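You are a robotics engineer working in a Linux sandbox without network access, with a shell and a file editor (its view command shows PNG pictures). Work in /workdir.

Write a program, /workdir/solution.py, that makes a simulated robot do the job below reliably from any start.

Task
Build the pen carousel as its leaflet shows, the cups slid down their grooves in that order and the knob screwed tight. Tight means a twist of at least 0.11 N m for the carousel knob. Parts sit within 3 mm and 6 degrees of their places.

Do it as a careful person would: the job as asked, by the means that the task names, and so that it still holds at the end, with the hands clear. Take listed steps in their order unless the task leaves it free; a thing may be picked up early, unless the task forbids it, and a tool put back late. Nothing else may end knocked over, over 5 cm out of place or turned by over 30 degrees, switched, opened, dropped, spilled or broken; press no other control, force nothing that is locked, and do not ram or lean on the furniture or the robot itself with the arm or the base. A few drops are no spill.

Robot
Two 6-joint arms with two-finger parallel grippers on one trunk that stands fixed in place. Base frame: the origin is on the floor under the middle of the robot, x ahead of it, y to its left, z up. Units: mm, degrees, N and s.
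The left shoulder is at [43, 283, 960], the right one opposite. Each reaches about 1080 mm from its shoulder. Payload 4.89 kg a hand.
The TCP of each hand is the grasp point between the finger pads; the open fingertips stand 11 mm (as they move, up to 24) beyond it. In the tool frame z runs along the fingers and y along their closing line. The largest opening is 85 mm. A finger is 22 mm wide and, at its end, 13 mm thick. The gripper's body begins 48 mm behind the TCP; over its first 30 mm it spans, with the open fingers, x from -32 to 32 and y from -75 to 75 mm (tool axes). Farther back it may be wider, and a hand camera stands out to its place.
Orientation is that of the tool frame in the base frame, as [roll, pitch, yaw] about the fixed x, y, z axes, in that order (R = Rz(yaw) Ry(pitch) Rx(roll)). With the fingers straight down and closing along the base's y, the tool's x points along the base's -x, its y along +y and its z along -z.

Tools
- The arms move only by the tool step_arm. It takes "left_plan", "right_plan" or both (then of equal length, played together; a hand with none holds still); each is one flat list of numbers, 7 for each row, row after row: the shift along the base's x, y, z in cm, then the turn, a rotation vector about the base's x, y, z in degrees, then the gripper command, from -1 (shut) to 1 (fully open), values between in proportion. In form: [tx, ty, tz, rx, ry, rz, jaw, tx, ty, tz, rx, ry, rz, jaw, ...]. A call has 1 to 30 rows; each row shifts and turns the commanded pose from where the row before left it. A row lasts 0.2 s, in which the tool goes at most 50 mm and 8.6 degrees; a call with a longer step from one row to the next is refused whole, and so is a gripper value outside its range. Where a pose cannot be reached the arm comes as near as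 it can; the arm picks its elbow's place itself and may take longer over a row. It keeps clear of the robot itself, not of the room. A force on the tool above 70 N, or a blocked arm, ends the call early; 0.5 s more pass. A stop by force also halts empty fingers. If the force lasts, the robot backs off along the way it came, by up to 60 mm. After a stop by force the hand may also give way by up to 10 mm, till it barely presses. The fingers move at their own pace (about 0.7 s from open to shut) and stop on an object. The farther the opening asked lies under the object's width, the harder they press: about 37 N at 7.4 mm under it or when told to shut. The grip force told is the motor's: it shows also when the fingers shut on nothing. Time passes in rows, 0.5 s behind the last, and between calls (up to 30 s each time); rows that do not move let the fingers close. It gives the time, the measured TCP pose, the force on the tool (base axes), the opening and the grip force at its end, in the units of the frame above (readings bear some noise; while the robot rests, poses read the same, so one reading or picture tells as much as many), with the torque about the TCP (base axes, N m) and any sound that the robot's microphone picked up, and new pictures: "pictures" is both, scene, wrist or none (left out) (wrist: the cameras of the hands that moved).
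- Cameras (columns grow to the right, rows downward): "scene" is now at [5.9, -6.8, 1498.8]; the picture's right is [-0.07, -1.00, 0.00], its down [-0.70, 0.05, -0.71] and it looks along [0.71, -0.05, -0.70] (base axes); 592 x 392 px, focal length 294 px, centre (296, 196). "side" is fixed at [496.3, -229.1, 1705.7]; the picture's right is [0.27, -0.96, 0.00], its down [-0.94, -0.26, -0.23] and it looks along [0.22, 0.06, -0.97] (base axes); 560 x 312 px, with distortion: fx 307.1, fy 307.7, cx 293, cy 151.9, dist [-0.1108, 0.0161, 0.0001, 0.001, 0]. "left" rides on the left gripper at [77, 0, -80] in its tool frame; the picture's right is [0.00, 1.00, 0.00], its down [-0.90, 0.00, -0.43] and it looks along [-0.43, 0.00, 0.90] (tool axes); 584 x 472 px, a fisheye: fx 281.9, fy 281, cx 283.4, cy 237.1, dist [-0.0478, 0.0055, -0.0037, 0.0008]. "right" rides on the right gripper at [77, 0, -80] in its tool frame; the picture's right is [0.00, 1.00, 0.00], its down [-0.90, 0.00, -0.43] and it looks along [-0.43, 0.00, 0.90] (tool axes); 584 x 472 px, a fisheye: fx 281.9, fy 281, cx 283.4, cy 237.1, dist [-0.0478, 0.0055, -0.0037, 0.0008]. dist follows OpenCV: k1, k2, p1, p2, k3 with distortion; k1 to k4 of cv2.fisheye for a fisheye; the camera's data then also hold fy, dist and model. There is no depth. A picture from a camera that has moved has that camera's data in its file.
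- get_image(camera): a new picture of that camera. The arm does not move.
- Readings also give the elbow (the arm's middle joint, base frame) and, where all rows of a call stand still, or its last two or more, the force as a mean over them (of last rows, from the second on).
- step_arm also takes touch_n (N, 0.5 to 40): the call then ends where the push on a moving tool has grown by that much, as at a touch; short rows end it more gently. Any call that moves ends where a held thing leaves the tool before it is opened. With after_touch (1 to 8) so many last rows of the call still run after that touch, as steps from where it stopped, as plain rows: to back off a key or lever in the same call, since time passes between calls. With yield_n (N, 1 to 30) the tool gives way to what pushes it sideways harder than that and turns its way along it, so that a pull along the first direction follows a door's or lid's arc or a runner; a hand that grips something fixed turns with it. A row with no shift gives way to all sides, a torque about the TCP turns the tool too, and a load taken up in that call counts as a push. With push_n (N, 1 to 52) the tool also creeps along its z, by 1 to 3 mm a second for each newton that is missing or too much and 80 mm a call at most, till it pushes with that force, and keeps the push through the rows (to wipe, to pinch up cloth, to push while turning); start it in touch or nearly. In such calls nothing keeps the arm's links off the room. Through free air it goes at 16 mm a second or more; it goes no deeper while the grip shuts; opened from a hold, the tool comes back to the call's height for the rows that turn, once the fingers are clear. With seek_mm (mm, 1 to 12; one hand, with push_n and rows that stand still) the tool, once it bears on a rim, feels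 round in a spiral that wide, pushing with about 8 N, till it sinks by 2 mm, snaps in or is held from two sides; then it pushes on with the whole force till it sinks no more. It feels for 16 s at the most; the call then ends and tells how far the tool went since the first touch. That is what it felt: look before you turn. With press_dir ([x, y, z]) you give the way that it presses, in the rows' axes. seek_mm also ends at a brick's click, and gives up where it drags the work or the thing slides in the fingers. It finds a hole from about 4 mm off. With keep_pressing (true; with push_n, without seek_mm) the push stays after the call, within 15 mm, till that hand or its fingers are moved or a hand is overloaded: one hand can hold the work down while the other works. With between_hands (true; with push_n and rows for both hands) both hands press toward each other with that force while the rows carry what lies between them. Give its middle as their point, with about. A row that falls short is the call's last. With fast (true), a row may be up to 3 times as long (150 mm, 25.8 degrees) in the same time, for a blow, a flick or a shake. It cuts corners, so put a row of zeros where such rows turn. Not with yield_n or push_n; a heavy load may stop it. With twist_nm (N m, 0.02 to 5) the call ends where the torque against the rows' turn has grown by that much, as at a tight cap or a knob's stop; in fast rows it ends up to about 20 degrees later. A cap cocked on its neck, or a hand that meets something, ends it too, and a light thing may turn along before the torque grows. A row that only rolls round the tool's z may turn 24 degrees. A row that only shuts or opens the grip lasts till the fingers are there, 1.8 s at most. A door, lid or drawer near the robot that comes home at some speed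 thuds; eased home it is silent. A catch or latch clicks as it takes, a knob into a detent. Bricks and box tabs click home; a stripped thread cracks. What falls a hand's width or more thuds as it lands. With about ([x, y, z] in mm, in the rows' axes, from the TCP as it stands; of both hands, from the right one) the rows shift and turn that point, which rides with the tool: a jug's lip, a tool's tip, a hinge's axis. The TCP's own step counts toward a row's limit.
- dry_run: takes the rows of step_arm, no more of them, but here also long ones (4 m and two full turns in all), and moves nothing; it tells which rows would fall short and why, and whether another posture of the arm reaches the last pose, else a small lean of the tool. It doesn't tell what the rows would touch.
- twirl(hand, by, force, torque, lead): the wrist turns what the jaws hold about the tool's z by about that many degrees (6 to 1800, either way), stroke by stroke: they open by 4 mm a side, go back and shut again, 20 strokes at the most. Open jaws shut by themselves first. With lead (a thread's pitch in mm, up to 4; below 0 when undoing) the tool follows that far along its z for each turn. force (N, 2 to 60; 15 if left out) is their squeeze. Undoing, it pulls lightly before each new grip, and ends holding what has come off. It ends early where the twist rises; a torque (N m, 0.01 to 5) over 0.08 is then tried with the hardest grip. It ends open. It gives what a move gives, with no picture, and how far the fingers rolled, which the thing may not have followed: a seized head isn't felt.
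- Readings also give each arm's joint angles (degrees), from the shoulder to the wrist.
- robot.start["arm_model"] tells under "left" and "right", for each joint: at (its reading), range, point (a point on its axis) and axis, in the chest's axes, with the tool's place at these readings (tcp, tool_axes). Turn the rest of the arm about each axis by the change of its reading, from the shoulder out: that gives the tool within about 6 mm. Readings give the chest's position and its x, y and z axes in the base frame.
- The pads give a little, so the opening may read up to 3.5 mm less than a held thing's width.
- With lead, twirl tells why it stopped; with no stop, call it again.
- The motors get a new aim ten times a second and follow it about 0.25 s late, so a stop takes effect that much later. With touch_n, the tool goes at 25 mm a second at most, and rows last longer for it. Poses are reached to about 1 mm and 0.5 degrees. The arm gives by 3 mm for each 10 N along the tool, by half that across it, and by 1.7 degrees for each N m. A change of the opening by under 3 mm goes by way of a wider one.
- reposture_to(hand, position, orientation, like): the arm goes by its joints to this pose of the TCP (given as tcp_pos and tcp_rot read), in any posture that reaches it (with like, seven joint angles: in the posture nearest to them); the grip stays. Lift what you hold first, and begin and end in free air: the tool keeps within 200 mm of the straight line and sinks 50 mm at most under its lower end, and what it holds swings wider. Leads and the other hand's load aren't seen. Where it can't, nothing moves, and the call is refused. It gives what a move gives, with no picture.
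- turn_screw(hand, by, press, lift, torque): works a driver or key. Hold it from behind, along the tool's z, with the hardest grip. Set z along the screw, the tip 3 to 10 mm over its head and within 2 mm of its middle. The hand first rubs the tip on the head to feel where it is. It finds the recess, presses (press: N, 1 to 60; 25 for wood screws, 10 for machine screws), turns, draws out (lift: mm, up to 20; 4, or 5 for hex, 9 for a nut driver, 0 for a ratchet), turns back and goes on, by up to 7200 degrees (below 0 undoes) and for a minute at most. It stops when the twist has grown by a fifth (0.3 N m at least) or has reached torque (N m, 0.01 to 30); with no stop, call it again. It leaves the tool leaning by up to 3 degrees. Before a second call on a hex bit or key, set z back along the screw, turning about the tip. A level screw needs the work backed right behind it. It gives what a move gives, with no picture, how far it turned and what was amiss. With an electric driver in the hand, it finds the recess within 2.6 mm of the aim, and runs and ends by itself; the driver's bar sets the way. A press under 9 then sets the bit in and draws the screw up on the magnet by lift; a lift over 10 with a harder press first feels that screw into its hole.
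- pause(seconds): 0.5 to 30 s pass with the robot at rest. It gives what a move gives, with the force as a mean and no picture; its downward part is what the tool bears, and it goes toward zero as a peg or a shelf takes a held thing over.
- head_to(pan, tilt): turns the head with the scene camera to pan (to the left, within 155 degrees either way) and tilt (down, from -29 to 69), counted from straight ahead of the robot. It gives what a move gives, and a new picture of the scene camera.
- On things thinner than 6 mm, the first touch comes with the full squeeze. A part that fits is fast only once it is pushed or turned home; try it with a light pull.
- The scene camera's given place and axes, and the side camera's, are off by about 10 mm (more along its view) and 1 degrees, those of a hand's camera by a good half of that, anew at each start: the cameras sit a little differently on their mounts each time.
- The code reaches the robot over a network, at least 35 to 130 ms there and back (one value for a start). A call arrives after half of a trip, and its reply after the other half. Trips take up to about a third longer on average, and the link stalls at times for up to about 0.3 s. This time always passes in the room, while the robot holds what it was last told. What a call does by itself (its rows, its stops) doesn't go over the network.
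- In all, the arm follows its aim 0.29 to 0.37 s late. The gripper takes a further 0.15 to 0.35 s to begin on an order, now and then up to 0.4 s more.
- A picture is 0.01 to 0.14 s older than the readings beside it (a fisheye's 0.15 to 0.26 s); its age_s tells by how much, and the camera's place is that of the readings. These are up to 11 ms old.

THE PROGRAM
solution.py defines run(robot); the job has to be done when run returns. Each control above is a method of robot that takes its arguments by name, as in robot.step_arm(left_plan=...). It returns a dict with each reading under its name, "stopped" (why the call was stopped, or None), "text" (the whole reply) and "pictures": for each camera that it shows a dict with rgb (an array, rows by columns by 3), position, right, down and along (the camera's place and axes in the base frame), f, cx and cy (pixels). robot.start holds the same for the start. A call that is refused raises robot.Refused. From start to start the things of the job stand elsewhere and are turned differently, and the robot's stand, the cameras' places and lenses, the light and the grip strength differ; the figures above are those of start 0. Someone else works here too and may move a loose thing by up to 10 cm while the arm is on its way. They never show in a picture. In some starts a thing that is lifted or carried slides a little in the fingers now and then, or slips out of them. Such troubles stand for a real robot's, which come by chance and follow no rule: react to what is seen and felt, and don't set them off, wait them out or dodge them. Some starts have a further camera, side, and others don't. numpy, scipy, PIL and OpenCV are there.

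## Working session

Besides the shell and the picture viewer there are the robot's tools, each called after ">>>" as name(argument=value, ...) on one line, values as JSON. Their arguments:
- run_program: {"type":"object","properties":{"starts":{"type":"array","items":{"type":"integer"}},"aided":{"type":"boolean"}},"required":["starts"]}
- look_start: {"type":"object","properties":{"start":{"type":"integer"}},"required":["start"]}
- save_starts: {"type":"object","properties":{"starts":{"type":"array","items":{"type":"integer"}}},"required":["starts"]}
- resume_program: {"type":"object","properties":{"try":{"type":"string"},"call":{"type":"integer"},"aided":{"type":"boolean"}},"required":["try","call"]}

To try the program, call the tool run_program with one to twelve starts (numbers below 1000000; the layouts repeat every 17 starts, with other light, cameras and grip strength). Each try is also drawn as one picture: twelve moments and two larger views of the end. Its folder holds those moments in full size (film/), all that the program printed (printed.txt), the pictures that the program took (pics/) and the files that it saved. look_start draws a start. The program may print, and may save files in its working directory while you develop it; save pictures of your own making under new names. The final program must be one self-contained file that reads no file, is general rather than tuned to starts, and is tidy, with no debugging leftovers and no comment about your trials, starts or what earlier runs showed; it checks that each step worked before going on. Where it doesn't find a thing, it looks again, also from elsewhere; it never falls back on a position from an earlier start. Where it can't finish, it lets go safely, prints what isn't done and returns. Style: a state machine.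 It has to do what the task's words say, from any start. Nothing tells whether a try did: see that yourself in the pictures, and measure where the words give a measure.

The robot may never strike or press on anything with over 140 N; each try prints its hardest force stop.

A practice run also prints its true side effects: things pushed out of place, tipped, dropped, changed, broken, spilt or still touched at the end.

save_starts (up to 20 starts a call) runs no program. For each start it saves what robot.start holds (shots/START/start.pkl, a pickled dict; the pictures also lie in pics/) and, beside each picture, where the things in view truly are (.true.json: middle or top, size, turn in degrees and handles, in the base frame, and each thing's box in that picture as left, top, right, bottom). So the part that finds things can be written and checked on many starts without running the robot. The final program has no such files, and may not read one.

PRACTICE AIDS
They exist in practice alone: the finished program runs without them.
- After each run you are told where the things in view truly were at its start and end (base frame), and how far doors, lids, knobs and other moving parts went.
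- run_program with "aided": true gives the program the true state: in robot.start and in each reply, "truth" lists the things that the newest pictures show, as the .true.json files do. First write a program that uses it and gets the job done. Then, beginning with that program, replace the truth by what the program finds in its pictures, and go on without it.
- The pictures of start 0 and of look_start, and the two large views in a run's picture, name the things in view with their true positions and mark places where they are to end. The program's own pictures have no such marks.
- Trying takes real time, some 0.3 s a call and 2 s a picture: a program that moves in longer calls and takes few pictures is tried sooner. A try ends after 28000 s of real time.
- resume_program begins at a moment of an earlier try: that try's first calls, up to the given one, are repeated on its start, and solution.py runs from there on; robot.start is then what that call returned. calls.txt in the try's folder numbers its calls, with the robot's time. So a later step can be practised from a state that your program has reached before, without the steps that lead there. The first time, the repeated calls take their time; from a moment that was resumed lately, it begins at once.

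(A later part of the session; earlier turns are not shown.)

```bash
cd /workdir && cat src/a_geometry.py src/b_shapes.py
```

```text
"""Builds the pen carousel: ring, turntable, the four cups in the leaflet's order, then the knob.

The parts are found and measured by fitting their outlines to the pictures of the hand cameras,
whose mounts are calibrated on the way. A state machine looks, picks the next step from what it
sees, does it with guarded moves and looks again. Units: mm, degrees, N; base frame.
"""
import itertools
from collections import Counter
from dataclasses import dataclass, field, replace
from functools import cached_property, lru_cache, partial
from operator import itemgetter

import cv2
import numpy as np
from scipy import ndimage
from scipy.spatial import ConvexHull
from scipy.spatial.transform import Rotation

# ------------------------------------------------------------------ geometry

UP = np.array([0.0, 0.0, 1.0])


def unit(vectors):
    vectors = np.asarray(vectors, float)
    return vectors / np.maximum(np.linalg.norm(vectors, axis=-1, keepdims=True), 1e-9)


def turn(vector):
    return Rotation.from_rotvec(vector, degrees=True).as_matrix()


def spin(angle):
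    return turn([0, 0, angle])


def turn_vector(matrix):
    return Rotation.from_matrix(matrix).as_rotvec(degrees=True)


def wrap(angle):
    return (angle + 180) % 360 - 180


def direction(vector):
    return np.degrees(np.arctan2(vector[1], vector[0]))


def circle_points(count):
    angles = np.arange(count) * 2 * np.pi / count
    return np.stack([np.cos(angles), np.sin(angles), np.zeros(count)], 1)


def grid(*axes):
    return np.stack(np.meshgrid(*axes, indexing="ij"), -1).reshape(-1, len(axes))


def square_of_shifts(reach, step=2.0):
    return grid(*[np.arange(-reach, reach + 0.1, step)] * 2, [0])


class Pose:
    def __init__(self, p=(0, 0, 0), R=np.eye(3)):
        self.p, self.R = np.array(p, float), np.array(R, float)

    def __matmul__(self, other):
        return Pose(self.world(other.p), self.R @ other.R)

    def inverse(self):
        return Pose(-self.p @ self.R, self.R.T)

    def world(self, points):
        return np.asarray(points) @ self.R.T + self.p

    def local(self, points):
        return (np.asarray(points) - self.p) @ self.R

    def shifted(self, shift):
        return Pose(self.p + shift, self.R)

    def nudged(self, step):
        """Shifted by step[:3] and turned about its own origin by step[3:]."""
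        return Pose(self.p + step[:3], turn(step[3:]) @ self.R)

    def step_from(self, other):
        return np.r_[self.p - other.p, turn_vector(self.R @ other.R.T)]

    @property
    def tilt(self):
        return np.degrees(np.arccos(np.clip(self.R[2, 2], -1, 1)))

    @property
    def upright(self):
        """The orientation without its tilt."""
        return spin(direction(self.R[:, 0]))


class Solid:
    """The convex hull of some corners, with points along its edges."""

    def __init__(self, corners, colour=None):
        self.corners, self.colour = np.asarray(corners, float), colour
        hull = ConvexHull(self.corners)
        self.planes = np.unique(hull.equations.round(4), axis=0)
        self.triangles = self.corners[hull.simplices]
        points = [self.corners]
        for face, others in enumerate(hull.neighbors):
            for k, other in enumerate(others):
                if other > face and hull.equations[face, :3] @ hull.equations[other, :3] < 0.999:
                    a, b = np.delete(self.triangles[face], k, 0)
                    points.append(np.linspace(a, b, int(np.linalg.norm(b - a) / 10) + 2)[1:-1])
        self.skin = np.vstack(points)


def box(xs, ys, zs, colour=None):
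    return Solid(grid(xs, ys, zs), colour)


def lathe(profile, colour=None):
    """A round solid, from the radii and heights of its rims."""
    rim = circle_points(16 if max(profile)[0] > 15 else 8)
    return Solid(np.vstack([radius * rim + height * UP for radius, height in profile]), colour)


def drum(radius, bottom, top, colour=None):
    return lathe([(radius, bottom), (radius, top)], colour)


def edge_rows(centres, tangents, radius, facing, spread):
    """Samples of a rounded edge. It shows where a line of sight grazes it within spread of
    the way it is facing; with no spread it is a crease, which shows from all sides."""
    def column(value, width):
        return np.broadcast_to(value, (len(centres), width))
    limit = -2 if spread is None else np.cos(np.radians(spread))
    return np.vstack([
        np.hstack([centres, column(side * tangents, 3), column(radius, 1), column(facing, 3), column(limit, 1)])
        for side in ((1,) if spread is None else (1, -1))])


def straight_edge(a, b, radius=0.0, facing=UP, spread=None):
    a, b = np.array(a, float), np.array(b, float)
    centres = np.linspace(a, b, int(np.linalg.norm(b - a) / 3) + 2)
    return edge_rows(centres, unit(b - a), radius, unit(facing), spread)


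def plain_face(points, facing):
    """Samples of a face that shows no edges; they have no tangents."""
    return edge_rows(points, np.zeros(3), 0, facing, 65)[:len(points)]


def rod_edge(radius, bottom, top):
    return straight_edge(bottom * UP, top * UP, radius, spread=180)


def rim_edge(radius, height, fillet=0.0, slope=45, spread=45):
    """The slope is the angle by which the edge faces upward."""
    radial, (out, up) = circle_points(int(16 + radius)), spin(slope)[:2, 0]
    centres = radial * (radius - fillet) + UP * (height - np.sign(slope) * fillet)
    return edge_rows(centres, np.cross(UP, radial), fillet, out * radial + up * UP, spread)


class Shape:
    """Solids, which hide things and must be kept clear of, and the edges that show in pictures."""

    def __init__(self, solids, edges=()):
        self.solids = list(solids)
        self.edges = np.vstack([np.zeros((0, 11)), *edges])

    def __add__(self, other):
        return Shape(self.solids + other.solids, [self.edges, other.edges])

    def placed(self, pose):
        edges = self.edges.copy()
        edges[:, :3] = pose.world(edges[:, :3])
        edges[:, 3:6] = edges[:, 3:6] @ pose.R.T
        edges[:, 7:10] = edges[:, 7:10] @ pose.R.T
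        return Shape([Solid(pose.world(s.corners), s.colour) for s in self.solids], [edges])

    @cached_property
    def planes(self):
        most = max(len(s.planes) for s in self.solids)
        return np.array([s.planes[np.arange(most) % len(s.planes)] for s in self.solids], np.float32)

    @cached_property
    def skin(self):
        return np.vstack([s.skin for s in self.solids])

    @cached_property
    def middle(self):
        return (self.skin.min(0) + self.skin.max(0)) / 2

    @cached_property
    def radius(self):
        return np.linalg.norm(self.skin - self.middle, axis=1).max()

    @cached_property
    def faces(self):
        """Points spread evenly over the surface, and the colour of each."""
        triangles = np.vstack([s.triangles for s in self.solids])
        colours = np.array([s.colour for s in self.solids for _ in s.triangles])
        sides = triangles[:, 1:] - triangles[:, :1]
        areas = np.linalg.norm(np.cross(sides[:, 0], sides[:, 1]), axis=1)
        chance = np.random.default_rng(0)
        chosen = chance.choice(len(areas), 150, p=areas / areas.sum())
        points = np.einsum("nk,nkd->nd", chance.dirichlet([1, 1, 1], len(chosen)), triangles[chosen])
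        return points, colours[chosen]

    def heights(self, points):
        return (self.planes[..., :3] @ np.asarray(points, np.float32).T) + self.planes[..., 3:]

    def distance(self, points):
        return self.heights(points).max(1).min(0)

    def hides(self, points, eye, skin=0.9):
        """Which points a solid hides from the eye; its outer skin counts as clear."""
        near, far = self.heights(points) + skin, self.heights([eye]) + skin
        crossing = near / np.where(np.abs(near - far) < 1e-6, -1e-6, near - far)
        enter = np.where(near > far + 1e-6, crossing, 0).max(1)
        leave = np.where(near > far + 1e-6, 1, crossing).min(1)
        return (np.maximum(enter, 0) < np.minimum(leave, 1)).any(0)

    def outline(self, eye):
        """The points of the edges that show from the eye, and their tangents. Rims seen end-on do not count."""
        centres, tangents, radii, facing, limits = np.split(self.edges, [3, 6, 7, 10], 1)
        rays = centres - eye
        rays -= (rays * tangents).sum(1, keepdims=True) * tangents
        lean = np.minimum(radii / np.maximum(np.linalg.norm(rays, axis=1, keepdims=True), 1e-6), 0.9)
        lean[~tangents.any(1)] = 1
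        normals = np.cross(tangents, unit(rays)) * np.sqrt(1 - lean ** 2) - unit(rays) * lean
        end_on = (np.abs((unit(centres - eye) * tangents).sum(1)) > 0.85) & (np.abs(tangents[:, 2]) < 0.1)
        shown = ((normals * facing).sum(1) >= limits[:, 0]) & ~end_on
        points, tangents = (centres + radii * normals)[shown], tangents[shown]
        free = ~self.hides(points, eye)
        return points[free], tangents[free]


@dataclass(eq=False)
class Body:
    shape: Shape
    pose: Pose

    @property
    def middle(self):
        return self.pose.world(self.shape.middle)

    @property
    def skin(self):
        return self.pose.world(self.shape.skin)

    def at(self, pose):
        return Body(self.shape, pose)

    def distance(self, points):
        """The least distance to any of the points; distances over 40 count as 40."""
        points = points[np.linalg.norm(points - self.middle, axis=1) < self.shape.radius + 40]
        return min(40, self.shape.distance(self.pose.local(points)).min()) if len(points) else 40

    def gap(self, other):
        if np.linalg.norm(self.middle - other.middle) > self.shape.radius + other.shape.radius + 40:
            return 40
        return min(self.distance(other.skin), other.distance(self.skin))

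    def hides(self, points, eye, skin=0.9):
        return self.shape.hides(self.pose.local(points), self.pose.local(eye), skin)


# ------------------------------------------------------------------ the kit and the gripper
# Each part's origin lies in the middle of its underside.

FOOT_RADIUS, FOOT_TOP, POST_TOP = 70.0, 16.0, 151.0
RING_RADIUS, RING_HEIGHT = 20.9, 8.7
PLATE_RADIUS, PLATE_TOP, HUB_HALF, HUB_TOP, SLEEVE_RADIUS, SLEEVE_TOP = 83.6, 4.5, 25.8, 59.6, 10.7, 112.0
CUP_HALF, TONGUE_OUT, TONGUE_HALF, TONGUE_TOP, CUP_ORBIT = 24.8, 30.9, 7.85, 55.0, 51.0
KNOB_RADIUS, KNOB_HEIGHT, KNOB_SEAT, THREAD_LENGTH, THREAD_PITCH = 15.9, 25.2, 138.0, 9.0, 1.25
CUP_HEIGHTS = {"red": 100.0, "yellow": 88.0, "teal": 76.0, "blue": 64.0}   # counter-clockwise from above
QUARTERS = [spin(90 * k) for k in range(4)]
SPREAD = 17    # how much wider than a part the fingers open


def foot_shape():
    return Shape(
        [drum(FOOT_RADIUS, 0, FOOT_TOP, "grey"), drum(5, FOOT_TOP, POST_TOP, "grey")],
        [rim_edge(FOOT_RADIUS, 13.2), rim_edge(FOOT_RADIUS, 3, slope=-45),
         rod_edge(4.85, FOOT_TOP + 10, 137), rod_edge(4, 141, POST_TOP - 2), rim_edge(4, POST_TOP, 0.8)])


def ring_shape():
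    return Shape(
        [drum(RING_RADIUS, 0, RING_HEIGHT, "brass")],
        [rim_edge(20.75, RING_HEIGHT, spread=None), rim_edge(RING_RADIUS, 0, 0.5, slope=-45),
         rim_edge(5.7, RING_HEIGHT, spread=None)])


def turntable_shape():
    a = HUB_HALF
    edges = [rim_edge(PLATE_RADIUS, PLATE_TOP, spread=None),
             rod_edge(SLEEVE_RADIUS, HUB_TOP + 3, SLEEVE_TOP - 3), rim_edge(SLEEVE_RADIUS, SLEEVE_TOP, 1),
             rim_edge(5.2, SLEEVE_TOP, spread=None)]
    for Q in QUARTERS:
        edges += [straight_edge(Q @ [a, a, 7], Q @ [a, a, HUB_TOP - 2], 0, Q @ [1, 1, 0], 45),
                  straight_edge(Q @ [a - 6, -5, HUB_TOP], Q @ [a - 6, 5, HUB_TOP])]
        for side in (1, -1):
            edges += [straight_edge(Q @ [a, side * 9, HUB_TOP], Q @ [a, side * (a - 2), HUB_TOP]),
                      straight_edge(Q @ [a, side * 5.6, 8], Q @ [a, side * 5.6, HUB_TOP - 3])]
    return Shape([drum(PLATE_RADIUS, 0, PLATE_TOP, "white"), box([-a, a], [-a, a], [0, HUB_TOP], "white"),
                  drum(SLEEVE_RADIUS, HUB_TOP, SLEEVE_TOP, "white")], edges)


def cup_shape(colour):
    """A cup without its tongue: it looks the same from its four sides."""
    top, a, corner, fillet, wall = CUP_HEIGHTS[colour], CUP_HALF, 5.0, 0.8, 2.9
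    b, outer, inner = a - corner, a - fillet, a - wall + fillet
    edges = []
    for Q in QUARTERS:
        edges.append(straight_edge(Q @ [b, b, 4], Q @ [b, b, top - 4], corner, Q @ [1, 1, 0], 45))
        for x, z, facing in ((outer, top - fillet, [1, 0, 1]), (inner, top - fillet, [-1, 0, 1]),
                             (outer, 2.2, [1, 0, -1])):
            edges.append(straight_edge(Q @ [x, 1 - b, z], Q @ [x, b - 1, z], fillet, Q @ facing, 45))
    corners = [Q @ [a, side * (a - 3), z] for Q in QUARTERS for side in (1, -1) for z in (0, top)]
    return Shape([Solid(corners, colour)], edges)


@lru_cache(maxsize=None)
def tongue_shape(colour):
    """The dovetail on a cup's -x side."""
    x, y = -TONGUE_OUT, TONGUE_HALF
    return Shape([box([x, -CUP_HALF], [-y, y], [0, TONGUE_TOP], colour)],
                 [straight_edge([x, side * y, 8], [x, side * y, TONGUE_TOP - 2]) for side in (1, -1)]
                 + [straight_edge([x, 2 - y, TONGUE_TOP], [x, y - 2, TONGUE_TOP])])


@lru_cache(maxsize=None)
def facings(colour):
    """The eight poses in which a cup without its tongue fills the same space; four are upside down."""
    return [end @ Pose(R=Q) for end in (Pose(), Pose(CUP_HEIGHTS[colour] * UP, turn([180, 0, 0]))) for Q in QUARTERS]


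def knob_shape():
    r, top, collar, low, high = KNOB_RADIUS, KNOB_HEIGHT, 5.0, 8.0, 22.5
    return Shape(
        [lathe([(10, collar), (r, low - 1), (r, high), (14, top)], "black"), drum(10, 0, collar, "black")],
        [rim_edge(14, top, spread=None), plain_face(grid(*[np.linspace(-8, 8, 4)] * 2, [top]), UP),
         rim_edge(r, high, slope=17, spread=17), rod_edge(r, low + 1, high - 1), rim_edge(r, low, slope=-30, spread=30),
         rod_edge(10, 1, collar - 1), rim_edge(10, 0, spread=None), rim_edge(4.2, 0, spread=None)])


@dataclass(eq=False)
class Part:
    name: str
    plain: Shape          # its shape while it is not known which way it faces
    period: int           # the turn after which that shape looks the same again; 0 if it is round
    width: float          # between the pads
    grip: float           # the height of the point that the pads hold
    depth: float          # how far the fingertips go past that point
    entry: float = 0.0    # its height over the table where it meets its mate
    seat: Pose = None     # its place in the foot's frame
    glide: float = 0.0    # how far it may slide down to its seat by itself
    body: Body = None     # where it was seen last
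    lost: bool = True
    votes: np.ndarray = None    # for a cup: the evidence for each of its facings, the likeliest first
    close_views: list = field(default_factory=list)    # taken to settle its facing

    @property
    def is_cup(self):
        return self.name.endswith("cup")

    @property
    def colour(self):
        return self.plain.solids[0].colour

    @property
    def opening(self):
        """A cup that has tumbled may have to be taken across its tongue."""
        return self.width + SPREAD + 6 * (self.is_cup and self.body.pose.tilt > 30)

    def distance(self, place):
        """How near it comes to a place, seen from above."""
        return np.hypot(*(self.body.skin - place)[:, :2].T).min()

    @property
    def facing_is_known(self):
        if not self.is_cup or len(self.close_views) > 4:
            return True
        return self.votes[0] - self.votes[1:].max() > (0.9 if self.votes[0] > 0.5 else 1.5)


def kit():
    """The parts in the leaflet's order."""
    plate = FOOT_TOP + RING_HEIGHT
    cups = [Part(colour + " cup", cup_shape(colour), 90, 2 * CUP_HALF, height - 19, 11, plate + HUB_TOP,
                 Pose(R=Q) @ Pose([CUP_ORBIT, 0, plate + PLATE_TOP]), 8)
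            for Q, (colour, height) in zip(QUARTERS, CUP_HEIGHTS.items())]
    return [Part("foot", foot_shape(), 0, 10, POST_TOP - 18, 20),
            Part("ring", ring_shape(), 0, 2 * RING_RADIUS, RING_HEIGHT / 2, 10, POST_TOP, Pose(FOOT_TOP * UP), 95),
            Part("turntable", turntable_shape(), 90, 2 * SLEEVE_RADIUS, SLEEVE_TOP - 18, 20, POST_TOP,
                 Pose(plate * UP)),
            *cups,
            Part("knob", knob_shape(), 0, 2 * KNOB_RADIUS, 16, 12, POST_TOP, Pose(KNOB_SEAT * UP))]


def fingertip(opening):
    """How far the fingertips stand beyond the TCP; they swing out as the gripper shuts."""
    return np.sqrt(57.15 ** 2 - (opening / 2 - 5.1) ** 2) - 32.2


@lru_cache(maxsize=None)
def gripper_shape(opening, trim=0):
    """Camera, plug, body, palm and fingers in the tool frame; trim shortens the fingertips."""
    tip, inner = fingertip(opening), opening / 2
    solids = [box([30, 92], [-16, 16], [-105, -66]), box([-62, -30], [-25, 25], [-105, -68]),
              drum(40, -190, -80), box([-32, 32], [-42, 42], [-80, -48])]
    for side in (1, -1):
        solids.append(box([-11, 11], [side * inner, side * (inner + 13)], [tip - 38, tip - trim]))
        profile = [(inner, tip - 38), (inner + 14, tip - 32), (inner + 34, tip - 44), (72, -62), (72, -95), (10, -62)]
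        solids.append(Solid([(x, side * y, z) for x in (-18, 18) for y, z in profile]))
    return Shape(solids)
```

```bash
cd /workdir && cat src/c_vision.py
```

```text
# ------------------------------------------------------------------ pictures

WORK_AREA = ((540, 1080), (-560, 380))    # x and y of the table that the hands can serve
MIDDLE_OF_TABLE = grid(np.arange(680, 900, 12), np.arange(-330, 200, 12), [0])
HUES = {"red": 4, "brass": 41, "yellow": 45, "teal": 175, "blue": 225}
SHADES = {"black": (0.85, 0.5), "grey": (1.05, 0.65), "white": (0.95, 1.4)}    # brightness: not yet, fully
FINE = (3, 3, 2, 2, 1.5, 1.5)    # how many pixels away edges are sought in the rounds of a fit
COARSE = (9, 4, *FINE)


def ramp(values, low, high):
    return np.clip((values - low) / (high - low), 0, 1)


def sample(image, pixels):
    """The image at the pixels, of any leading shape; zero outside it."""
    shape = (*pixels.shape[:-1], *image.shape[2:])
    if not pixels.size:
        return np.zeros(shape, np.float32)
    rows = pixels.reshape(len(pixels), -1, 2).astype(np.float32)
    return cv2.remap(image, rows, None, cv2.INTER_LINEAR).reshape(shape)


@dataclass(eq=False)
class Mount:
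    """A hand camera's pose in the tool frame."""
    pose: Pose


class View:
    """A hand camera's picture, with the pose of the tool that took it."""

    def __init__(self, picture, pose, mount, opening, table):
        self.picture, self.pose, self.mount, self.table = picture, pose, mount, table
        self.hiding = [Body(Shape(gripper_shape(round(opening)).solids[3:]), pose)]
        self.colour_maps = {}

    @property
    def camera(self):
        return self.pose @ self.mount.pose

    @cached_property
    def image(self):
        return cv2.GaussianBlur(self.picture["rgb"].astype(np.float32), (0, 0), 0.6)

    @cached_property
    def grain(self):
        """The edges' directions as doubled angles: length 1 at a clear edge, 0 on a plain face."""
        levels = cv2.GaussianBlur(np.sqrt(self.image + 8), (0, 0), 0.6)
        gx, gy = cv2.Sobel(levels, -1, 1, 0), cv2.Sobel(levels, -1, 0, 1)
        xx, yy, xy = (gx * gx).sum(2), (gy * gy).sum(2), (gx * gy).sum(2)
        return np.dstack([xx - yy, 2 * xy]) / (xx + yy + 1.5)[..., None]

    @cached_property
    def hsv(self):
        """The picture's colours, balanced so that the table is grey and has brightness 1."""
        points = MIDDLE_OF_TABLE + self.table * UP
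        colours = sample(self.image, self.pixels(points[self.shows(points)]))
        colours = colours[np.ptp(colours, axis=1) < 0.25 * colours.max(1, initial=1)]
        grey = np.median(colours, 0) if len(colours) > 20 else np.full(3, 120)
        return cv2.cvtColor((self.image / grey).astype(np.float32), cv2.COLOR_RGB2HSV)

    def colour_map(self, colour):
        """How well each pixel has the colour, from 0 to 1. Brass may also mirror the lamp."""
        if colour not in self.colour_maps:
            hue, saturation, value = cv2.split(self.hsv)
            if colour in HUES:
                match = ramp(np.abs(wrap(hue - HUES[colour])), 22, 12) * ramp(saturation, 0.28, 0.45)
            else:
                match = ramp(value, *SHADES[colour]) * ramp(saturation, 0.3, 0.18)
            glare = 0.35 * ramp(value, 1.15, 1.4) * (colour == "brass")
            self.colour_maps[colour] = np.maximum(match, glare)
        return self.colour_maps[colour]

    def pixels(self, points):
        x, y, z = np.moveaxis(self.camera.local(points), -1, 0)
        lens, off_axis = self.picture, np.sqrt(x * x + y * y) + 1e-9
        angle = np.arctan2(off_axis, z)
        scale = angle * np.polyval([*lens["dist"][::-1], 1], angle ** 2) / off_axis
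        return np.stack([lens["cx"] + lens["f"] * x * scale, lens["cy"] + lens["fy"] * y * scale], -1)

    def pixel_slopes(self, points):
        """How the points' pixels change per millimetre along x, y and z."""
        return (self.pixels(points + 0.1 * np.eye(3)[:, None]) - self.pixels(points)) / 0.1

    def shows(self, points, others=()):
        """Which points lie in the picture, hidden neither by the fingers nor by the other bodies."""
        eye, pixels = self.camera.p, self.pixels(points)
        size = np.array(self.picture["rgb"].shape[1::-1])
        shown = (np.abs(pixels - size / 2) < size / 2 - 6).all(1)
        shown &= np.linalg.norm(pixels - size / 2, axis=1) < 0.47 * size[0]
        shown &= self.camera.local(points)[:, 2] > 20
        for body in (*self.hiding, *others):
            shown[shown] = ~body.hides(points[shown], eye, skin=0.2)
        return shown

    def outline(self, body, others=()):
        """The points of the body's edges that should show, their pixels and the normals there."""
        points, tangents = body.shape.outline(body.pose.local(self.camera.p))
        points, tangents = body.pose.world(points), tangents @ body.pose.R.T
        shown = self.shows(points, others)
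        points, tangents = points[shown], tangents[shown]
        pixels = self.pixels(points)
        along = unit(self.pixels(points + 0.1 * tangents) - pixels)
        return points, pixels, along[:, ::-1] * [1, -1]

    def agreement(self, pixels, normals):
        """How well the picture has edges with these normals at the pixels, and none where there is no normal."""
        doubled = np.stack([normals[:, 0] ** 2 - normals[:, 1] ** 2, 2 * normals[:, 0] * normals[:, 1]], 1)
        grain = sample(self.grain, pixels)
        agreement, plain = grain[..., 0] * doubled[:, 0] + grain[..., 1] * doubled[:, 1], ~normals.any(1)
        agreement[..., plain] = 0.9 - 1.5 * np.linalg.norm(grain[..., plain, :], axis=-1)
        return agreement

    def nearest_edges(self, pixels, normals, reach):
        """How far along each normal the likeliest edge lies, and how strong it is."""
        offsets = np.arange(-reach - 1, reach + 1.01, 0.5)
        line = pixels[:, None] + offsets[:, None] * normals[:, None]
        beside = (normals[:, ::-1] * [1, -1])[:, None]
        profile = sum(sample(self.image, line + k * beside) for k in (-1, 0, 1)) / 3
        slope, offsets = np.linalg.norm(profile[:, 2:] - profile[:, :-2], axis=-1), offsets[2:-2]
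        left, centre, right = slope[:, :-2], slope[:, 1:-1], slope[:, 2:]
        merit = (centre > left) * (centre >= right) * np.sqrt(centre) * np.exp(-(offsets / reach) ** 2)
        best = np.arange(len(pixels)), merit.argmax(1)
        bend = np.minimum(left[best] - 2 * centre[best] + right[best], -1e-6)
        between = np.clip(0.25 * (left[best] - right[best]) / bend, -0.25, 0.25)
        return offsets[best[1]] + between, centre[best] * (merit[best] > 0)


class Prior:
    """Where a pose is expected, with the spread of its three shifts and three turns about the axes."""

    def __init__(self, pose, spread, axes=np.eye(3)):
        scale = np.kron(np.eye(2), axes.T) / np.array(spread, float)[:, None]
        self.pose, self.weight = pose, scale.T @ scale


def edge_equations(view, body, reach, others):
    """The pixel distances from a body's outline to the picture's edges, their weights, and how
    they change with the poses of the body, the tool and the camera's mount. With a long reach,
    the outline first slides as a whole to where it suits the picture best."""
    points, pixels, normals = view.outline(body, others)
    slide, trust = np.zeros(2), 1.0
    if reach > 3 and len(points):
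        slides = grid(*[np.arange(-reach, reach + 1)] * 2)
        scores = view.agreement(pixels[::3] + slides[:, None], normals[::3]).mean(1)
        slide, trust, reach = slides[scores.argmax()], ramp(scores.max(), 0.2, 0.5), 3
    misses, strength = view.nearest_edges(pixels + slide, normals, reach)
    weights = trust * ramp(strength, 2, 15) / (1 + (misses / (0.4 * reach)) ** 2) / (0.45 * reach) ** 2
    misses += normals @ slide
    slopes = (view.pixel_slopes(points) * normals).sum(-1).T

    def change(origin, axes=np.eye(3)):
        return np.hstack([slopes @ axes, np.radians(np.cross(points - origin, slopes)) @ axes])
    return misses, weights, {body: change(body.pose.p), view: -change(view.pose.p),
                             view.mount: -change(view.camera.p, view.pose.R)}


def fit(bodies, views, priors, reaches, others=()):
    """Moves all that has a prior (bodies, views, mounts) until the outlines lie on the edges."""
    slots = {thing: slice(6 * k, 6 * k + 6) for k, thing in enumerate(priors)}
    for reach in reaches:
        normal, pull = np.zeros((6 * len(slots),) * 2), np.zeros(6 * len(slots))
        for thing, prior in priors.items():
            normal[slots[thing], slots[thing]] += prior.weight
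            pull[slots[thing]] += prior.weight @ prior.pose.step_from(thing.pose)
        for view, body in itertools.product(views, bodies):
            rest = [other for other in (*bodies, *others) if other is not body]
            misses, weights, changes = edge_equations(view, body, reach, rest)
            free = [(slots[thing], change) for thing, change in changes.items() if thing in slots]
            for rows, change in free:
                pull[rows] += change.T @ (weights * misses)
                for columns, other in free:
                    normal[rows, columns] += change.T @ (weights[:, None] * other)
        step = np.linalg.solve(normal, pull)
        for thing, slot in slots.items():
            thing.pose = thing.pose.nudged(step[slot])


def search(shape, poses, shifts, views, others=(), each_alone=False):
    """For each pose, its best shift by the agreement of the outline: (agreement, pose), best first.
    Views that are not calibrated yet each choose a shift alone."""
    found = []
    for pose in poses:
        sums, count = [], 10
        for view in views:
            points, pixels, normals = view.outline(Body(shape, pose), others)
            some = slice(0, None, len(points) // 70 + 1)
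            moved = pixels[some] + np.tensordot(shifts, view.pixel_slopes(points[some]), 1)
            sums.append(view.agreement(moved, normals[some]).sum(1))
            count += len(points[some])
        if each_alone:
            score, shift = np.max(sums, 1).sum(), np.median(shifts[np.argmax(sums, 1)], 0)
        else:
            score, shift = np.sum(sums, 0).max(), shifts[np.sum(sums, 0).argmax()]
        found.append((score / count, pose.shifted(shift)))
    return sorted(found, key=itemgetter(0), reverse=True)


def edge_support(body, views, others=()):
    """How well the pictures show the body's outline, from about 0 to 1."""
    return np.concatenate([np.zeros(10), *(view.agreement(*view.outline(body, others)[1:]) for view in views)]).mean()


def colour_support(body, views, others=()):
    """How well the pictures show the body's colours, from 0 to 1."""
    points, names, matches = body.pose.world(body.shape.faces[0]), body.shape.faces[1], [np.zeros(3)]
    for view in views:
        shown = view.shows(points, (body, *others))
        for colour in set(names):
            matches.append(sample(view.colour_map(colour), view.pixels(points[shown & (names == colour)])))
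    return np.concatenate(matches).mean()


def is_shown(body, views, others, least):
    return edge_support(body, views, others) > least and colour_support(body, views, others) > 0.25


def blobs(shape, views, table, count):
    """The places on the table where the shape's colours stand out most from their surroundings."""
    xs, ys = (np.arange(*span, 9.0) for span in WORK_AREA)
    places = grid(xs, ys, [table]).astype(np.float32)
    outermost = np.argsort(-np.linalg.norm(shape.faces[0][:, :2], axis=1))[:60:2]
    points, names = shape.faces[0][outermost] * [0.85, 0.85, 1], shape.faces[1][outermost]
    around = (np.linalg.norm(shape.skin[:, :2], axis=1).max() + 12) * circle_points(12)
    total, seen = np.zeros(len(places)), np.full(len(places), 0.7)
    for view in views:
        shown = view.shows(places + shape.middle)
        seen += shown
        for colour in set(names):
            inside, outside = (sample(view.colour_map(colour), view.pixels(places[shown, None] + offsets)).mean(1)
                               for offsets in (points[names == colour], around))
            total[shown] += (inside - outside) * np.mean(names == colour)
    contrast = (total / seen).reshape(len(xs), len(ys))
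    peaks = np.flatnonzero((contrast == ndimage.maximum_filter(contrast, 7)) & (contrast > 0.08))
    return places[peaks[np.argsort(-contrast.flat[peaks])[:count]]].astype(float)


def tongue_evidence(view, cup, colour, others):
    """Above 0 if the view shows a tongue on the cup's -x side, by its creases or its bulge; below 0 if none."""
    tongue, own = Body(tongue_shape(colour), cup.pose), view.outline(cup)[1]
    if len(own) < 20:
        return 0
    _, pixels, normals = view.outline(tongue, (cup, *others))
    apart = np.linalg.norm(pixels[:, None] - own, axis=2).min(1) > 3.5
    creases = view.agreement(pixels[apart], normals[apart]) - 0.33
    ridge = cup.pose.world(grid([1.5 - TONGUE_OUT], np.linspace(-6, 6, 4), np.linspace(8, TONGUE_TOP - 3, 12)))
    pixels = view.pixels(ridge[view.shows(ridge, (cup, *others))])
    hull = cv2.convexHull(view.pixels(cup.skin).astype(np.float32))
    beside = np.array([cv2.pointPolygonTest(hull, tuple(pixel), True) < -1.2 for pixel in pixels], bool)
    bulge = sample(view.colour_map(colour), pixels[beside]) - 0.5
    slant = np.linalg.norm(np.cross(unit(cup.middle - view.camera.p), cup.pose.R[:, 2]))
    return ramp(slant, 0.25, 0.45) * (creases.sum() / max(len(creases), 25) + bulge.sum() / max(len(bulge), 20))


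def mouth_evidence(view, cup, colour, others):
    """Above 0 if the cup's top shows the edges and shades of an opening; below 0 if it is a plain face."""
    span = np.linspace(-19, 19, 12)
    points = cup.pose.world(grid(span, span, [CUP_HEIGHTS[colour]]))
    shown = view.shows(points, others)
    if shown.mean() < 0.8 or unit(view.camera.p - points.mean(0)) @ cup.pose.R[:, 2] < 0.3:
        return 0
    pixels = view.pixels(points[shown])
    dark, bright = np.percentile(sample(view.image, pixels).max(1), [5, 95])
    return 2 * (np.linalg.norm(sample(view.grain, pixels), axis=1).mean() - dark / max(bright, 1))


def facing_votes(cup, colour, views, others):
    """The evidence in the views for each of a cup's facings."""
    turned, votes = [cup.at(cup.pose @ facing) for facing in facings(colour)], np.zeros(8)
    for view in views:
        upright = mouth_evidence(view, turned[0], colour, others) - mouth_evidence(view, turned[4], colour, others)
        evidence = np.repeat([min(upright, 0), min(-upright, 0)], 4)
        evidence = evidence + [tongue_evidence(view, body, colour, others) for body in turned]
        votes += ramp(np.linalg.norm(cup.middle - view.camera.p), 600, 300) * evidence
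    return votes
```

```bash
cd /workdir && cat src/d_arm.py src/e_table.py
```

```text
# ------------------------------------------------------------------ the arms

FINGERS_DOWN = np.diag([-1.0, 1.0, -1.0])
WIDE_OPEN = 85
ARM_RADIUS = 62          # of the wrist's housings and the forearm
MOST_ROLL = 168          # of the last joint, either way
HELD = (4, 1.5, 4, 0.7, 4, 2)    # spreads of a held part's pose; the second axis is the closing line


class Trouble(Exception):
    """A step did not go as planned."""


def tool_pose(position, heading, pitch=0.0):
    """Fingers down with the camera behind them along the heading, pitched to point ahead."""
    return Pose(position, spin(heading) @ turn([0, -pitch, 0]) @ FINGERS_DOWN)


class Arm:
    def __init__(self, robot, name, readings):
        self.robot, self.name, self.readings = robot, name, readings
        self.opening = WIDE_OPEN
        self.parked = False
        self.load = None     # the held part's body, in the tool frame
        model, picture = readings["arm_model"][name], readings["pictures"][name]
        points, axes, tcp = np.array(model["point"]), np.array(model["axis"]), np.array(model["tcp"])
        self.shoulder = points[0] + readings["chest position"]
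        self.length = sum(np.linalg.norm(np.cross(points[j] - points[i], axes[1])) for i, j in ((1, 3), (3, 4)))
        self.side_offset = (points[6] - points[0]) @ axes[1]
        self.wrist_length = abs((points[6] - points[5]) @ axes[5])
        self.hand_length = abs((tcp - points[5]) @ axes[6])
        axes = Rotation.from_matrix(np.transpose([picture[key] for key in ("right", "down", "along")]))
        self.mount = Mount(self.tool.inverse() @ Pose(picture["position"], axes.as_matrix()))
        self.lens = picture
        self.aim = self.tool     # where the last order sends the tool

    @property
    def tool(self):
        angles = Rotation.from_euler("xyz", self.readings[self.name + "_tcp_rot"], degrees=True)
        return Pose(self.readings[self.name + "_tcp_pos"], angles.as_matrix())

    @property
    def width(self):
        return self.readings[self.name + "_gripper_width"]

    @property
    def force(self):
        return np.array(self.readings[self.name + "_wrist_force"])

    @property
    def side(self):
        return np.sign(self.shoulder[1])

    def carried(self, tool):
        """The bodies that the hand would hold at that pose."""
        return [self.load.at(tool @ self.load.pose)] if self.load else []

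    def posture(self, tool):
        """The reach to spare, the last joint's angle, the arm's azimuth and points in wrist and forearm."""
        along = tool.R[:, 2]
        wrist = tool.p - self.hand_length * along - self.shoulder
        azimuth = direction(wrist) - np.degrees(np.arcsin(self.side_offset / max(np.hypot(*wrist[:2]), 200)))
        across = spin(azimuth)[:, 1]
        forward = unit(np.cross(along, across))
        bend = wrist - self.wrist_length * forward
        forearm = bend - self.side_offset * across
        roll = direction([-tool.R[:, 0] @ forward, -tool.R[:, 1] @ forward])
        points = self.shoulder + np.array([wrist, bend, forearm, 0.88 * forearm, 0.76 * forearm])
        return self.length - np.linalg.norm(forearm), roll, azimuth, points

    def spare(self, tool):
        return self.posture(tool)[0]

    def reaches(self, tool, spare=6):
        left, roll, _, _ = self.posture(tool)
        return left > spare and abs(roll) < MOST_ROLL

    def drawn_in(self, tool, spare=6):
        """The pose, brought nearer to the shoulder if it is out of reach."""
        while self.spare(tool) < spare:
            tool = tool.shifted(2 * unit((self.shoulder - tool.p) * [1, 1, 0]))
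        return tool

    def line(self, start, goal, stride, twist=8):
        """Poses along a straight way that turns the way round which the last joint allows."""
        def heading(tool):
            azimuth = self.posture(tool)[2]
            return azimuth + wrap(direction(tool.R[:, 1]) - 90 - azimuth)
        swing = heading(goal) - heading(start)
        rest = turn_vector(spin(-swing) @ goal.R @ start.R.T)
        count = int(max(np.linalg.norm(goal.p - start.p) / stride, (abs(swing) + np.linalg.norm(rest)) / twist)) + 1
        return [Pose(start.p + t * (goal.p - start.p), spin(t * swing) @ turn(t * rest) @ start.R)
                for t in np.linspace(0, 1, count + 1)]

    def call(self, control, **arguments):
        reply = getattr(self.robot, control)(**arguments)
        self.readings.update(reply)
        if reply["stopped"] or control == "twirl":
            self.aim = self.tool
        return reply["stopped"] or ""

    def follow(self, poses, **options):
        """Runs from the first of the poses through the others; tells whether a touch ended that."""
        jaw = 2 * self.opening / WIDE_OPEN - 1
        for first in range(0, len(poses) - 1, 30):
            piece = poses[first:first + 31]
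            steps = [b.step_from(a) for a, b in zip(piece, piece[1:])]
            plan = [float(value) for step in steps for value in (*(step[:3] / 10), *step[3:], jaw)]
            stopped = self.call("step_arm", **{self.name + "_plan": plan}, **options)
            if "as much as was asked" in stopped:
                return True
            if stopped:
                raise Trouble(stopped)
            self.aim = piece[-1]
        return False

    def move(self, goal, stride=45, **options):
        return self.follow(self.line(self.aim, goal, stride), **options)

    def rise(self, height, stride=25):
        """Goes straight up, as far as the reach allows."""
        self.follow([self.drawn_in(tool, 2) for tool in self.line(self.aim, self.aim.shifted(height * UP), stride)])

    def settle(self, goal):
        """Goes to a pose and corrects it until it reads right to about half a millimetre sideways."""
        if np.linalg.norm(goal.step_from(self.aim)) > 0.3:
            self.move(goal, stride=10)
        for _ in range(3):
            error = self.tool.step_from(goal)
            if np.hypot(*error[:2]) < 0.55 and abs(error[2]) < 1.5:
                break
            self.aim = goal.nudged(0.8 * error)
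            self.move(goal, stride=10)

    def set_opening(self, opening):
        if opening != self.opening:
            self.opening = opening
            self.move(self.aim)

    def look(self, table):
        self.call("pause", seconds=0.5)
        picture = self.robot.get_image(camera=self.name)["pictures"][self.name]
        return View(picture, self.tool, self.mount, self.width, table)

    def measure_load(self, view):
        """Finds where the held part sits in the fingers, even if it has slid or swung;
        tells whether the view shows it."""
        expected, = self.carried(view.pose)
        closing = view.pose.R[:, 1]
        across = unit(np.cross(closing, expected.pose.R[:, 2]))

        def fitted(pose, reaches):
            body, axes = expected.at(pose), np.stack([across, closing, np.cross(across, closing)], 1)
            fit([body], [view], {body: Prior(pose, HELD, axes)}, reaches)
            return edge_support(body, [view]), body

        def likeliest(swings, drops, slips, shifts):
            poses = [view.pose @ Pose(R=turn([0, swing, 0])) @ view.pose.inverse()
                     @ expected.pose.shifted(slip * across - drop * UP)
                     for swing, drop, slip in grid(swings, drops, slips)]
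            return [pose for _, pose in search(expected.shape, poses, shifts, [view])[:3]]

        starts = [expected.pose, *likeliest([0], np.arange(-4.5, 26, 1.5), [0], square_of_shifts(4, 0.8))]
        edges, body = max((fitted(pose, FINE) for pose in starts), key=itemgetter(0))
        if edges < 0.62:
            shifts = grid(*[np.arange(-4, 4.1)] * 2) @ [across, UP]
            starts = (likeliest(range(-48, 49, 6), range(0, 41, 8), [0], shifts)
                      + likeliest([0], range(0, 33, 4), range(-24, 25, 6), shifts))
            fits = [fitted(pose, COARSE) for pose in starts]
            better = [found for found in fits if found[0] > max(edges + 0.12, 0.48)]
            edges, body = max(better, key=itemgetter(0), default=(edges, body))
        view.hiding.append(body)
        seen = edges > 0.4 and colour_support(body, [view]) > 0.25
        if seen:
            self.load = body.at(view.pose.inverse() @ body.pose)
        return seen

    def imagine(self, tool):
        """A view from that pose, good only for telling what would show."""
        view = View(self.lens, tool, self.mount, self.width, None)
        view.hiding += self.carried(tool)
        return view

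    def viewpoint(self, target, distance, heading, pitch):
        """The tool pose from which the camera sees the target clear of the fingers."""
        tool = tool_pose([0, 0, 0], heading, pitch)
        camera = tool @ self.mount.pose
        return tool.shifted(target - camera.world(distance * unit([0, 0.12, 1])))


class Stance:
    """The space that an arm fills with its hand at a pose."""

    def __init__(self, arm, tool, opening, carried=()):
        self.bodies = [Body(gripper_shape(round(opening), trim=5), tool), *carried]
        self.links = arm.posture(tool)[3]

    @property
    def bottom(self):
        return min(self.links[:, 2].min() - ARM_RADIUS, *(body.skin[:, 2].min() for body in self.bodies))

    def gap(self, other):
        links = other.shape.distance(other.pose.local(self.links)).min() - ARM_RADIUS
        return min(links, *(other.gap(body) for body in self.bodies))


# ------------------------------------------------------------------ what is known of the table

USUAL_TABLE_HEIGHT = 730.0    # a first guess; the survey measures it
STANDING = (15, 15, 0.4, 0.15, 0.15, 10)    # spreads of a part's pose
TUMBLED = (10, 10, 5, 10, 10, 10)
SEATED = (0.5, 0.5, 5, 1, 1, 3)
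ON_POST = (2, 2, 5, 1, 1, 3)


def lying_turns(part):
    """The turns from upright in which a part can come to rest."""
    if part.name == "turntable":
        return [turn([0, tilt, 0]) @ spin(angle) for tilt in (25, 126) for angle in (0, 45)]
    return [turn([0, tilt, 0]) for tilt in ((90,) if part.is_cup else (90, 180) if part.name == "knob" else ())]


def leaning_poses():
    """The poses, in the foot's frame, in which the turntable leans on the post with its rim on the table."""
    leaning = [Pose([5, 0, 0] - PLATE_RADIUS * turn([0, 180 - tilt, 0])[:, 0], turn([0, tilt, 0]) @ spin(angle))
               for tilt in (40, 50, 60, 68) for angle in (0, 45)]
    return [Pose(R=spin(angle)) @ pose for angle in range(0, 360, 10) for pose in leaning]


def resting(shape, place, R, floor):
    """The pose with the shape's middle over the place and its lowest point on the floor."""
    return Pose([*(place - R @ shape.middle)[:2], floor - (shape.skin @ R[2]).min()], R)


def laid_flat(body, floor):
    """The pose in which a box comes to rest if it tips onto its nearest face."""
    R = body.pose.R
    normal = max([*R.T, *-R.T], key=itemgetter(2))
    angle = np.degrees(np.arccos(min(normal[2], 1)))
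    return resting(body.shape, body.middle, turn(angle * unit(np.cross(normal, UP))) @ R, floor)


def wedge(toward, start, slope, height, table):
    """Unknown ground that rises away from the parts, beyond start in the direction toward."""
    profile = [(start, 0), (start + slope * height, height), (start + 400, height), (start + 400, 0)]
    corners = [(x, y, table + z) for x, z in profile for y in (-1200, 1200)]
    return Body(Shape([Solid(corners)]), Pose(R=spin(toward)))


class Table:
    """The table's height, the growing carousel (base) and the parts that are still loose."""

    def __init__(self):
        self.height = USUAL_TABLE_HEIGHT
        self.base, *self.loose = kit()
        self.built = []
        self.held = None
        self.clutter = np.zeros((0, 3))    # points of the table that foreign things cover
        self.footprints = np.zeros((0, 2))
        self.ground = None       # the sides of the footprints' hull
        self.surroundings = []

    @property
    def parts(self):
        return [self.base, *self.loose]

    @property
    def lost(self):
        return [part for part in self.parts if part.lost]

    @property
    def lying(self):
        """The loose parts whose places on the table are known."""
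        return [part for part in self.loose if not part.lost and part is not self.held]

    def stands_on(self, site):
        return np.linalg.norm(site - self.base.body.pose.p) < 6

    def is_on_post(self, part):
        offset = part.body.pose.p - self.base.body.pose.p
        return part.name == "knob" and np.hypot(*offset[:2]) < 8 and offset[2] > KNOB_SEAT - 8

    def bodies(self, *but):
        return [part.body for part in self.parts if not part.lost and part not in (*but, self.held)]

    def calibrate(self, views, mounts):
        """Finds the cameras' mounts, the table's height and the parts from views of them all."""
        priors = {mount: Prior(mount.pose, (6, 6, 9, 0.8, 0.8, 0.8)) for mount in mounts}
        priors.update({view: Prior(view.pose, (0.25, 0.25, 0.25, 0.03, 0.03, 0.03)) for view in views})

        def adjust(bodies, reaches):
            own = {body: Prior(body.pose, (20, 20, 10, 0.1, 0.1, 20)) for body in bodies}
            fit(bodies, views, {**priors, **own}, reaches)
            self.height = np.median([body.pose.p[2] for body in bodies])

        places = {part: blobs(part.plain, views, self.height, 4) for part in self.parts}
        rough = []
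        for part in self.parts:
            if part.plain.radius > 40 and len(places[part]):
                poses = [Pose(place, R) for place in places[part][:2] for R in self.turns(part)]
                pose = search(part.plain, poses, square_of_shifts(21, 3), views, each_alone=True)[0][1]
                rough.append(Body(part.plain, pose))
        if len(rough) < 3:
            raise Trouble("too few parts are in sight to calibrate the cameras")
        adjust(rough, (16, 10, 6, 4, 3, 2))
        found = [part for part in self.parts if self.locate(part, views, places[part])]
        if len(found) < 4:
            raise Trouble("the pictures do not agree with each other")
        adjust([part.body for part in found], (4, 3, 2, 1.5, 1.5))
        for part in found:
            self.put(part, part.body.pose.shifted((self.height - part.body.pose.p[2]) * UP), views)
        self.map_clutter(views)

    def map_clutter(self, views):
        points = self.points(8.0)
        shown = np.array([view.shows(points, self.bodies()) for view in views])
        coloured = np.array([sample(view.hsv, view.pixels(points))[:, 1] > 0.3 for view in views])
        points = points[(shown & coloured).sum(0) > 0.5 * shown.sum(0) + 0.5]
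        self.clutter = points[np.all([body.shape.distance(body.pose.local(points)) > 8 for body in self.bodies()], 0)]

    @staticmethod
    def turns(part):
        return [spin(angle) for angle in range(0, part.period or 1, 10)]

    def put(self, part, pose, views):
        """Takes note of a part that has been found anew."""
        part.body, part.lost = Body(part.plain, pose), False
        part.votes, part.close_views = np.zeros(8), []
        self.vote(part, views)
        self.footprints = np.vstack([self.footprints, part.body.skin[:, :2]])
        self.ground = ConvexHull(self.footprints).equations
        far, left, right = self.footprints[:, 0].max(), self.footprints[:, 1].max(), -self.footprints[:, 1].min()
        self.surroundings = [wedge(0, far + 15, 0.45, 280, self.height),
                             wedge(90, left + 30, 1, 115, self.height), wedge(-90, right + 30, 1, 115, self.height)]

    def vote(self, part, views):
        """Adds what the views tell of a cup's facing, and turns its frame to the likeliest one."""
        if part.is_cup:
            votes = part.votes + facing_votes(Body(part.plain, part.body.pose), part.colour, views, self.bodies(part))
            turns = np.array([facing.R for facing in facings(part.colour)])
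            best = facings(part.colour)[votes.argmax()]
            part.votes = votes[np.einsum("aij,bij->ab", best.R @ turns, turns).argmax(1)]
            shape = part.plain + tongue_shape(part.colour) if part.facing_is_known else part.plain
            part.body = Body(shape, part.body.pose @ best)

    def fitted(self, shape, pose, spread, views, others, reaches=COARSE):
        """The merit and the body of a fit from the pose. A pose that is flat on the table is the
        likelier one, and one that cuts into it has no merit."""
        body = Body(shape, pose)
        fit([body], views, {body: Prior(pose, spread)}, reaches, others)
        merit = edge_support(body, views, others) - 0.03 * (spread is not STANDING)
        return merit * (body.skin[:, 2].min() > self.height - 6), body

    def locate(self, part, views, places=None, tumbled=False):
        """Seeks a part all over the table, upright or also tumbled; tells whether it was found."""
        shape, others = part.plain, self.bodies(part)
        if places is None:
            places = [place for place in blobs(shape, views, self.height, 8)
                      if not part.body or np.sum(np.linalg.norm(self.clutter - place, axis=1) < 30) < 8][:4]
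        best, best_merit = None, 0.6
        for poses, reach, spread in self.guesses(part, places, tumbled):
            standing = spread is STANDING
            for _, pose in search(shape, poses, square_of_shifts(reach), views, others)[:1 if standing else 3]:
                merit, body = self.fitted(shape, pose, spread, views, others, FINE if standing else COARSE)
                if merit > best_merit and colour_support(body, views, others) > 0.35:
                    best, best_merit = body, merit
            if best_merit > 0.78:
                break
        if best:
            self.put(part, best.pose, views)
        return best is not None

    def guesses(self, part, places, tumbled):
        """Sets of poses that a part may have at the places, each with how far off they may be and their spread."""
        if tumbled and part.name == "turntable" and not self.base.lost:
            yield [self.base.body.pose @ pose for pose in leaning_poses()], 8, TUMBLED
        for place in places:
            for floor, spread in itertools.product(self.floors(part, place), (STANDING, TUMBLED)[:1 + tumbled]):
                yield [Pose([*place[:2], floor], R) for R in self.turns(part)], 10 + part.plain.radius // 8 * 2, spread
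            for lying in lying_turns(part) if tumbled else []:
                turns = [spin(angle) @ lying for angle in range(0, 360, 10)]
                yield [resting(part.plain, place, R, self.height) for R in turns], 24, TUMBLED

    def floors(self, part, place):
        """The heights on which a part may stand at a place: the table, or the carousel's disc."""
        if part is self.base or self.base.lost or np.hypot(*(place - self.base.body.pose.p)[:2]) > PLATE_RADIUS:
            return [self.height]
        return [self.height, self.height + FOOT_TOP + (RING_HEIGHT + PLATE_TOP) * (len(self.built) > 1)]

    def track(self, part, views, spread=TUMBLED):
        """Measures a part near its last pose; tells whether it is still there. The turntable may have spun,
        the knob's two ends may have been mistaken for each other, and a cup that leaned may have fallen flat."""
        shape, poses, others = part.body.shape, [part.body.pose], self.bodies(part)
        if part is self.base and part.period:
            spun = [poses[0] @ Pose(R=spin(angle)) for angle in range(-40, 41, 4)]
            poses = [search(shape, spun, square_of_shifts(2), views, others)[0][1]]
        if part.name == "knob" and not self.is_on_post(part):
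            poses.append(poses[0] @ Pose(KNOB_HEIGHT * UP, turn([180, 0, 0])))
        starts = [(Pose([*pose.p[:2], self.height], pose.upright), STANDING)
                  if pose.tilt < 4 and pose.p[2] < self.height + 3 else (pose, spread) for pose in poses]
        if part.is_cup and starts[0][1] is not STANDING:
            flat = laid_flat(Body(part.plain, poses[0]), self.height)
            starts.append((search(shape, [flat], square_of_shifts(12), views, others)[0][1], STANDING))
        merit, body = max((self.fitted(shape, *start, views, others) for start in starts), key=itemgetter(0))
        part.lost = not (merit > 0 and is_shown(body, views, others, 0.45 if part is self.base else 0.5))
        if not part.lost:
            part.body = body
            self.vote(part, views)
        return not part.lost

    def seats(self, part):
        """The places that the next part may take on the carousel."""
        first_cup = part.is_cup and not self.built[-1].is_cup
        angles = range(0, 360, 90 if first_cup else 360 if part.is_cup else 15)
        return [self.base.body.pose @ Pose(R=spin(angle)) @ part.seat for angle in angles]

    def seated(self, part, views):
        """The seat in which the views show the part, or None. The carousel may have turned a little."""
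        base, others = self.base.body, self.bodies(part, self.base)
        seats = self.seats(part)[:None if part.period else 1]
        seat = search(part.plain, seats, square_of_shifts(0), views, others)[0][1]
        whole = Body(base.shape.placed(seat.inverse() @ base.pose) + part.plain, seat)
        spread = (3, 3, *STANDING[2:]) if self.built or part.period else (1, 1, 0.4, 0.15, 0.15, 0.01)
        fit([whole], views, {whole: Prior(seat, spread)}, (6, 4, *FINE), others)
        base = base.at(whole.pose @ seat.inverse() @ base.pose)
        body = Body(part.plain, whole.pose)
        fit([body], views, {body: Prior(whole.pose, SEATED)}, FINE, [base, *others])
        error = np.abs(body.pose.step_from(whole.pose))
        fits = error[:3].max() < 2.3 and error[3:].max() < 4 and body.pose.p[2] < self.height + part.seat.p[2] + 3.5
        stayed = np.linalg.norm(base.pose.p - self.base.body.pose.p) < 3.5
        if not (fits and stayed and is_shown(body, views, [base, *others], 0.55)):
            return None
        if part.is_cup:
            votes = facing_votes(body, part.colour, views, [base, *others])
            if votes[0] < votes.max() - 0.6:
                return None
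        self.base.body = base
        return whole.pose

    def review(self, view):
        """Marks as lost the parts that the view should show and does not."""
        for part in self.parts:
            if part.lost or part is self.held or np.linalg.norm(part.body.middle - view.camera.p) > 400:
                continue
            others = self.bodies(part)
            whole = len(part.body.shape.outline(part.body.pose.local(view.camera.p))[0])
            if len(view.outline(part.body, others)[0]) > 0.7 * whole:
                (agreement, _), = search(part.body.shape, [part.body.pose], square_of_shifts(3, 1), [view], others)
                part.lost = agreement < 0.3

    def room(self, stance, but=()):
        """The least gap, up to 40 mm, between an arm and anything else."""
        return min([stance.bottom - self.height, *map(stance.gap, self.bodies(*but) + self.surroundings)])

    def inside(self, points):
        """How far the points lie within the ground that the parts have covered."""
        return -(points[..., :2] @ self.ground[:, :2].T + self.ground[:, 2]).max(-1)

    def points(self, spacing):
        return grid(*(np.arange(*span, spacing) for span in WORK_AREA), [self.height])

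    def places(self, radius):
        """Points where a thing of that radius stands on that ground."""
        points = self.points(12.0)
        return points[self.inside(points) > radius]

    def peril(self, body):
        """From 1 upward: how bad a fall would be, from that height, onto other things or off the known ground."""
        skin, middle = body.skin, body.middle
        radius = np.hypot(*(skin - middle)[:, :2].T).max()
        gap = min([100, *(np.hypot(*(other.skin - middle)[:, :2].T).min() - radius for other in self.bodies())])
        fall = max(0, skin[:, 2].min() - self.height)
        return (1 + fall / 40) * (1 + 3 * ramp(gap, 30, -10) + 3 * ramp(self.inside(middle) - radius / 2, 50, -30))

    def mounted(self, part, seat):
        """Adds the part to the carousel, whose frame turns so that the part has its own seat."""
        frame = seat @ part.seat.inverse()
        added = part.plain + tongue_shape(part.colour) if part.is_cup else part.plain
        self.base.plain = self.base.plain.placed(frame.inverse() @ self.base.body.pose) + added.placed(part.seat)
        self.base.body = Body(self.base.plain, frame)
        self.base.period = 360 if part.is_cup else max(self.base.period, part.period)
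        if part.name == "turntable":
            self.base.width, self.base.grip, self.base.depth = 8, POST_TOP - 6, 5
        self.loose.remove(part)
        self.built.append(part)
```

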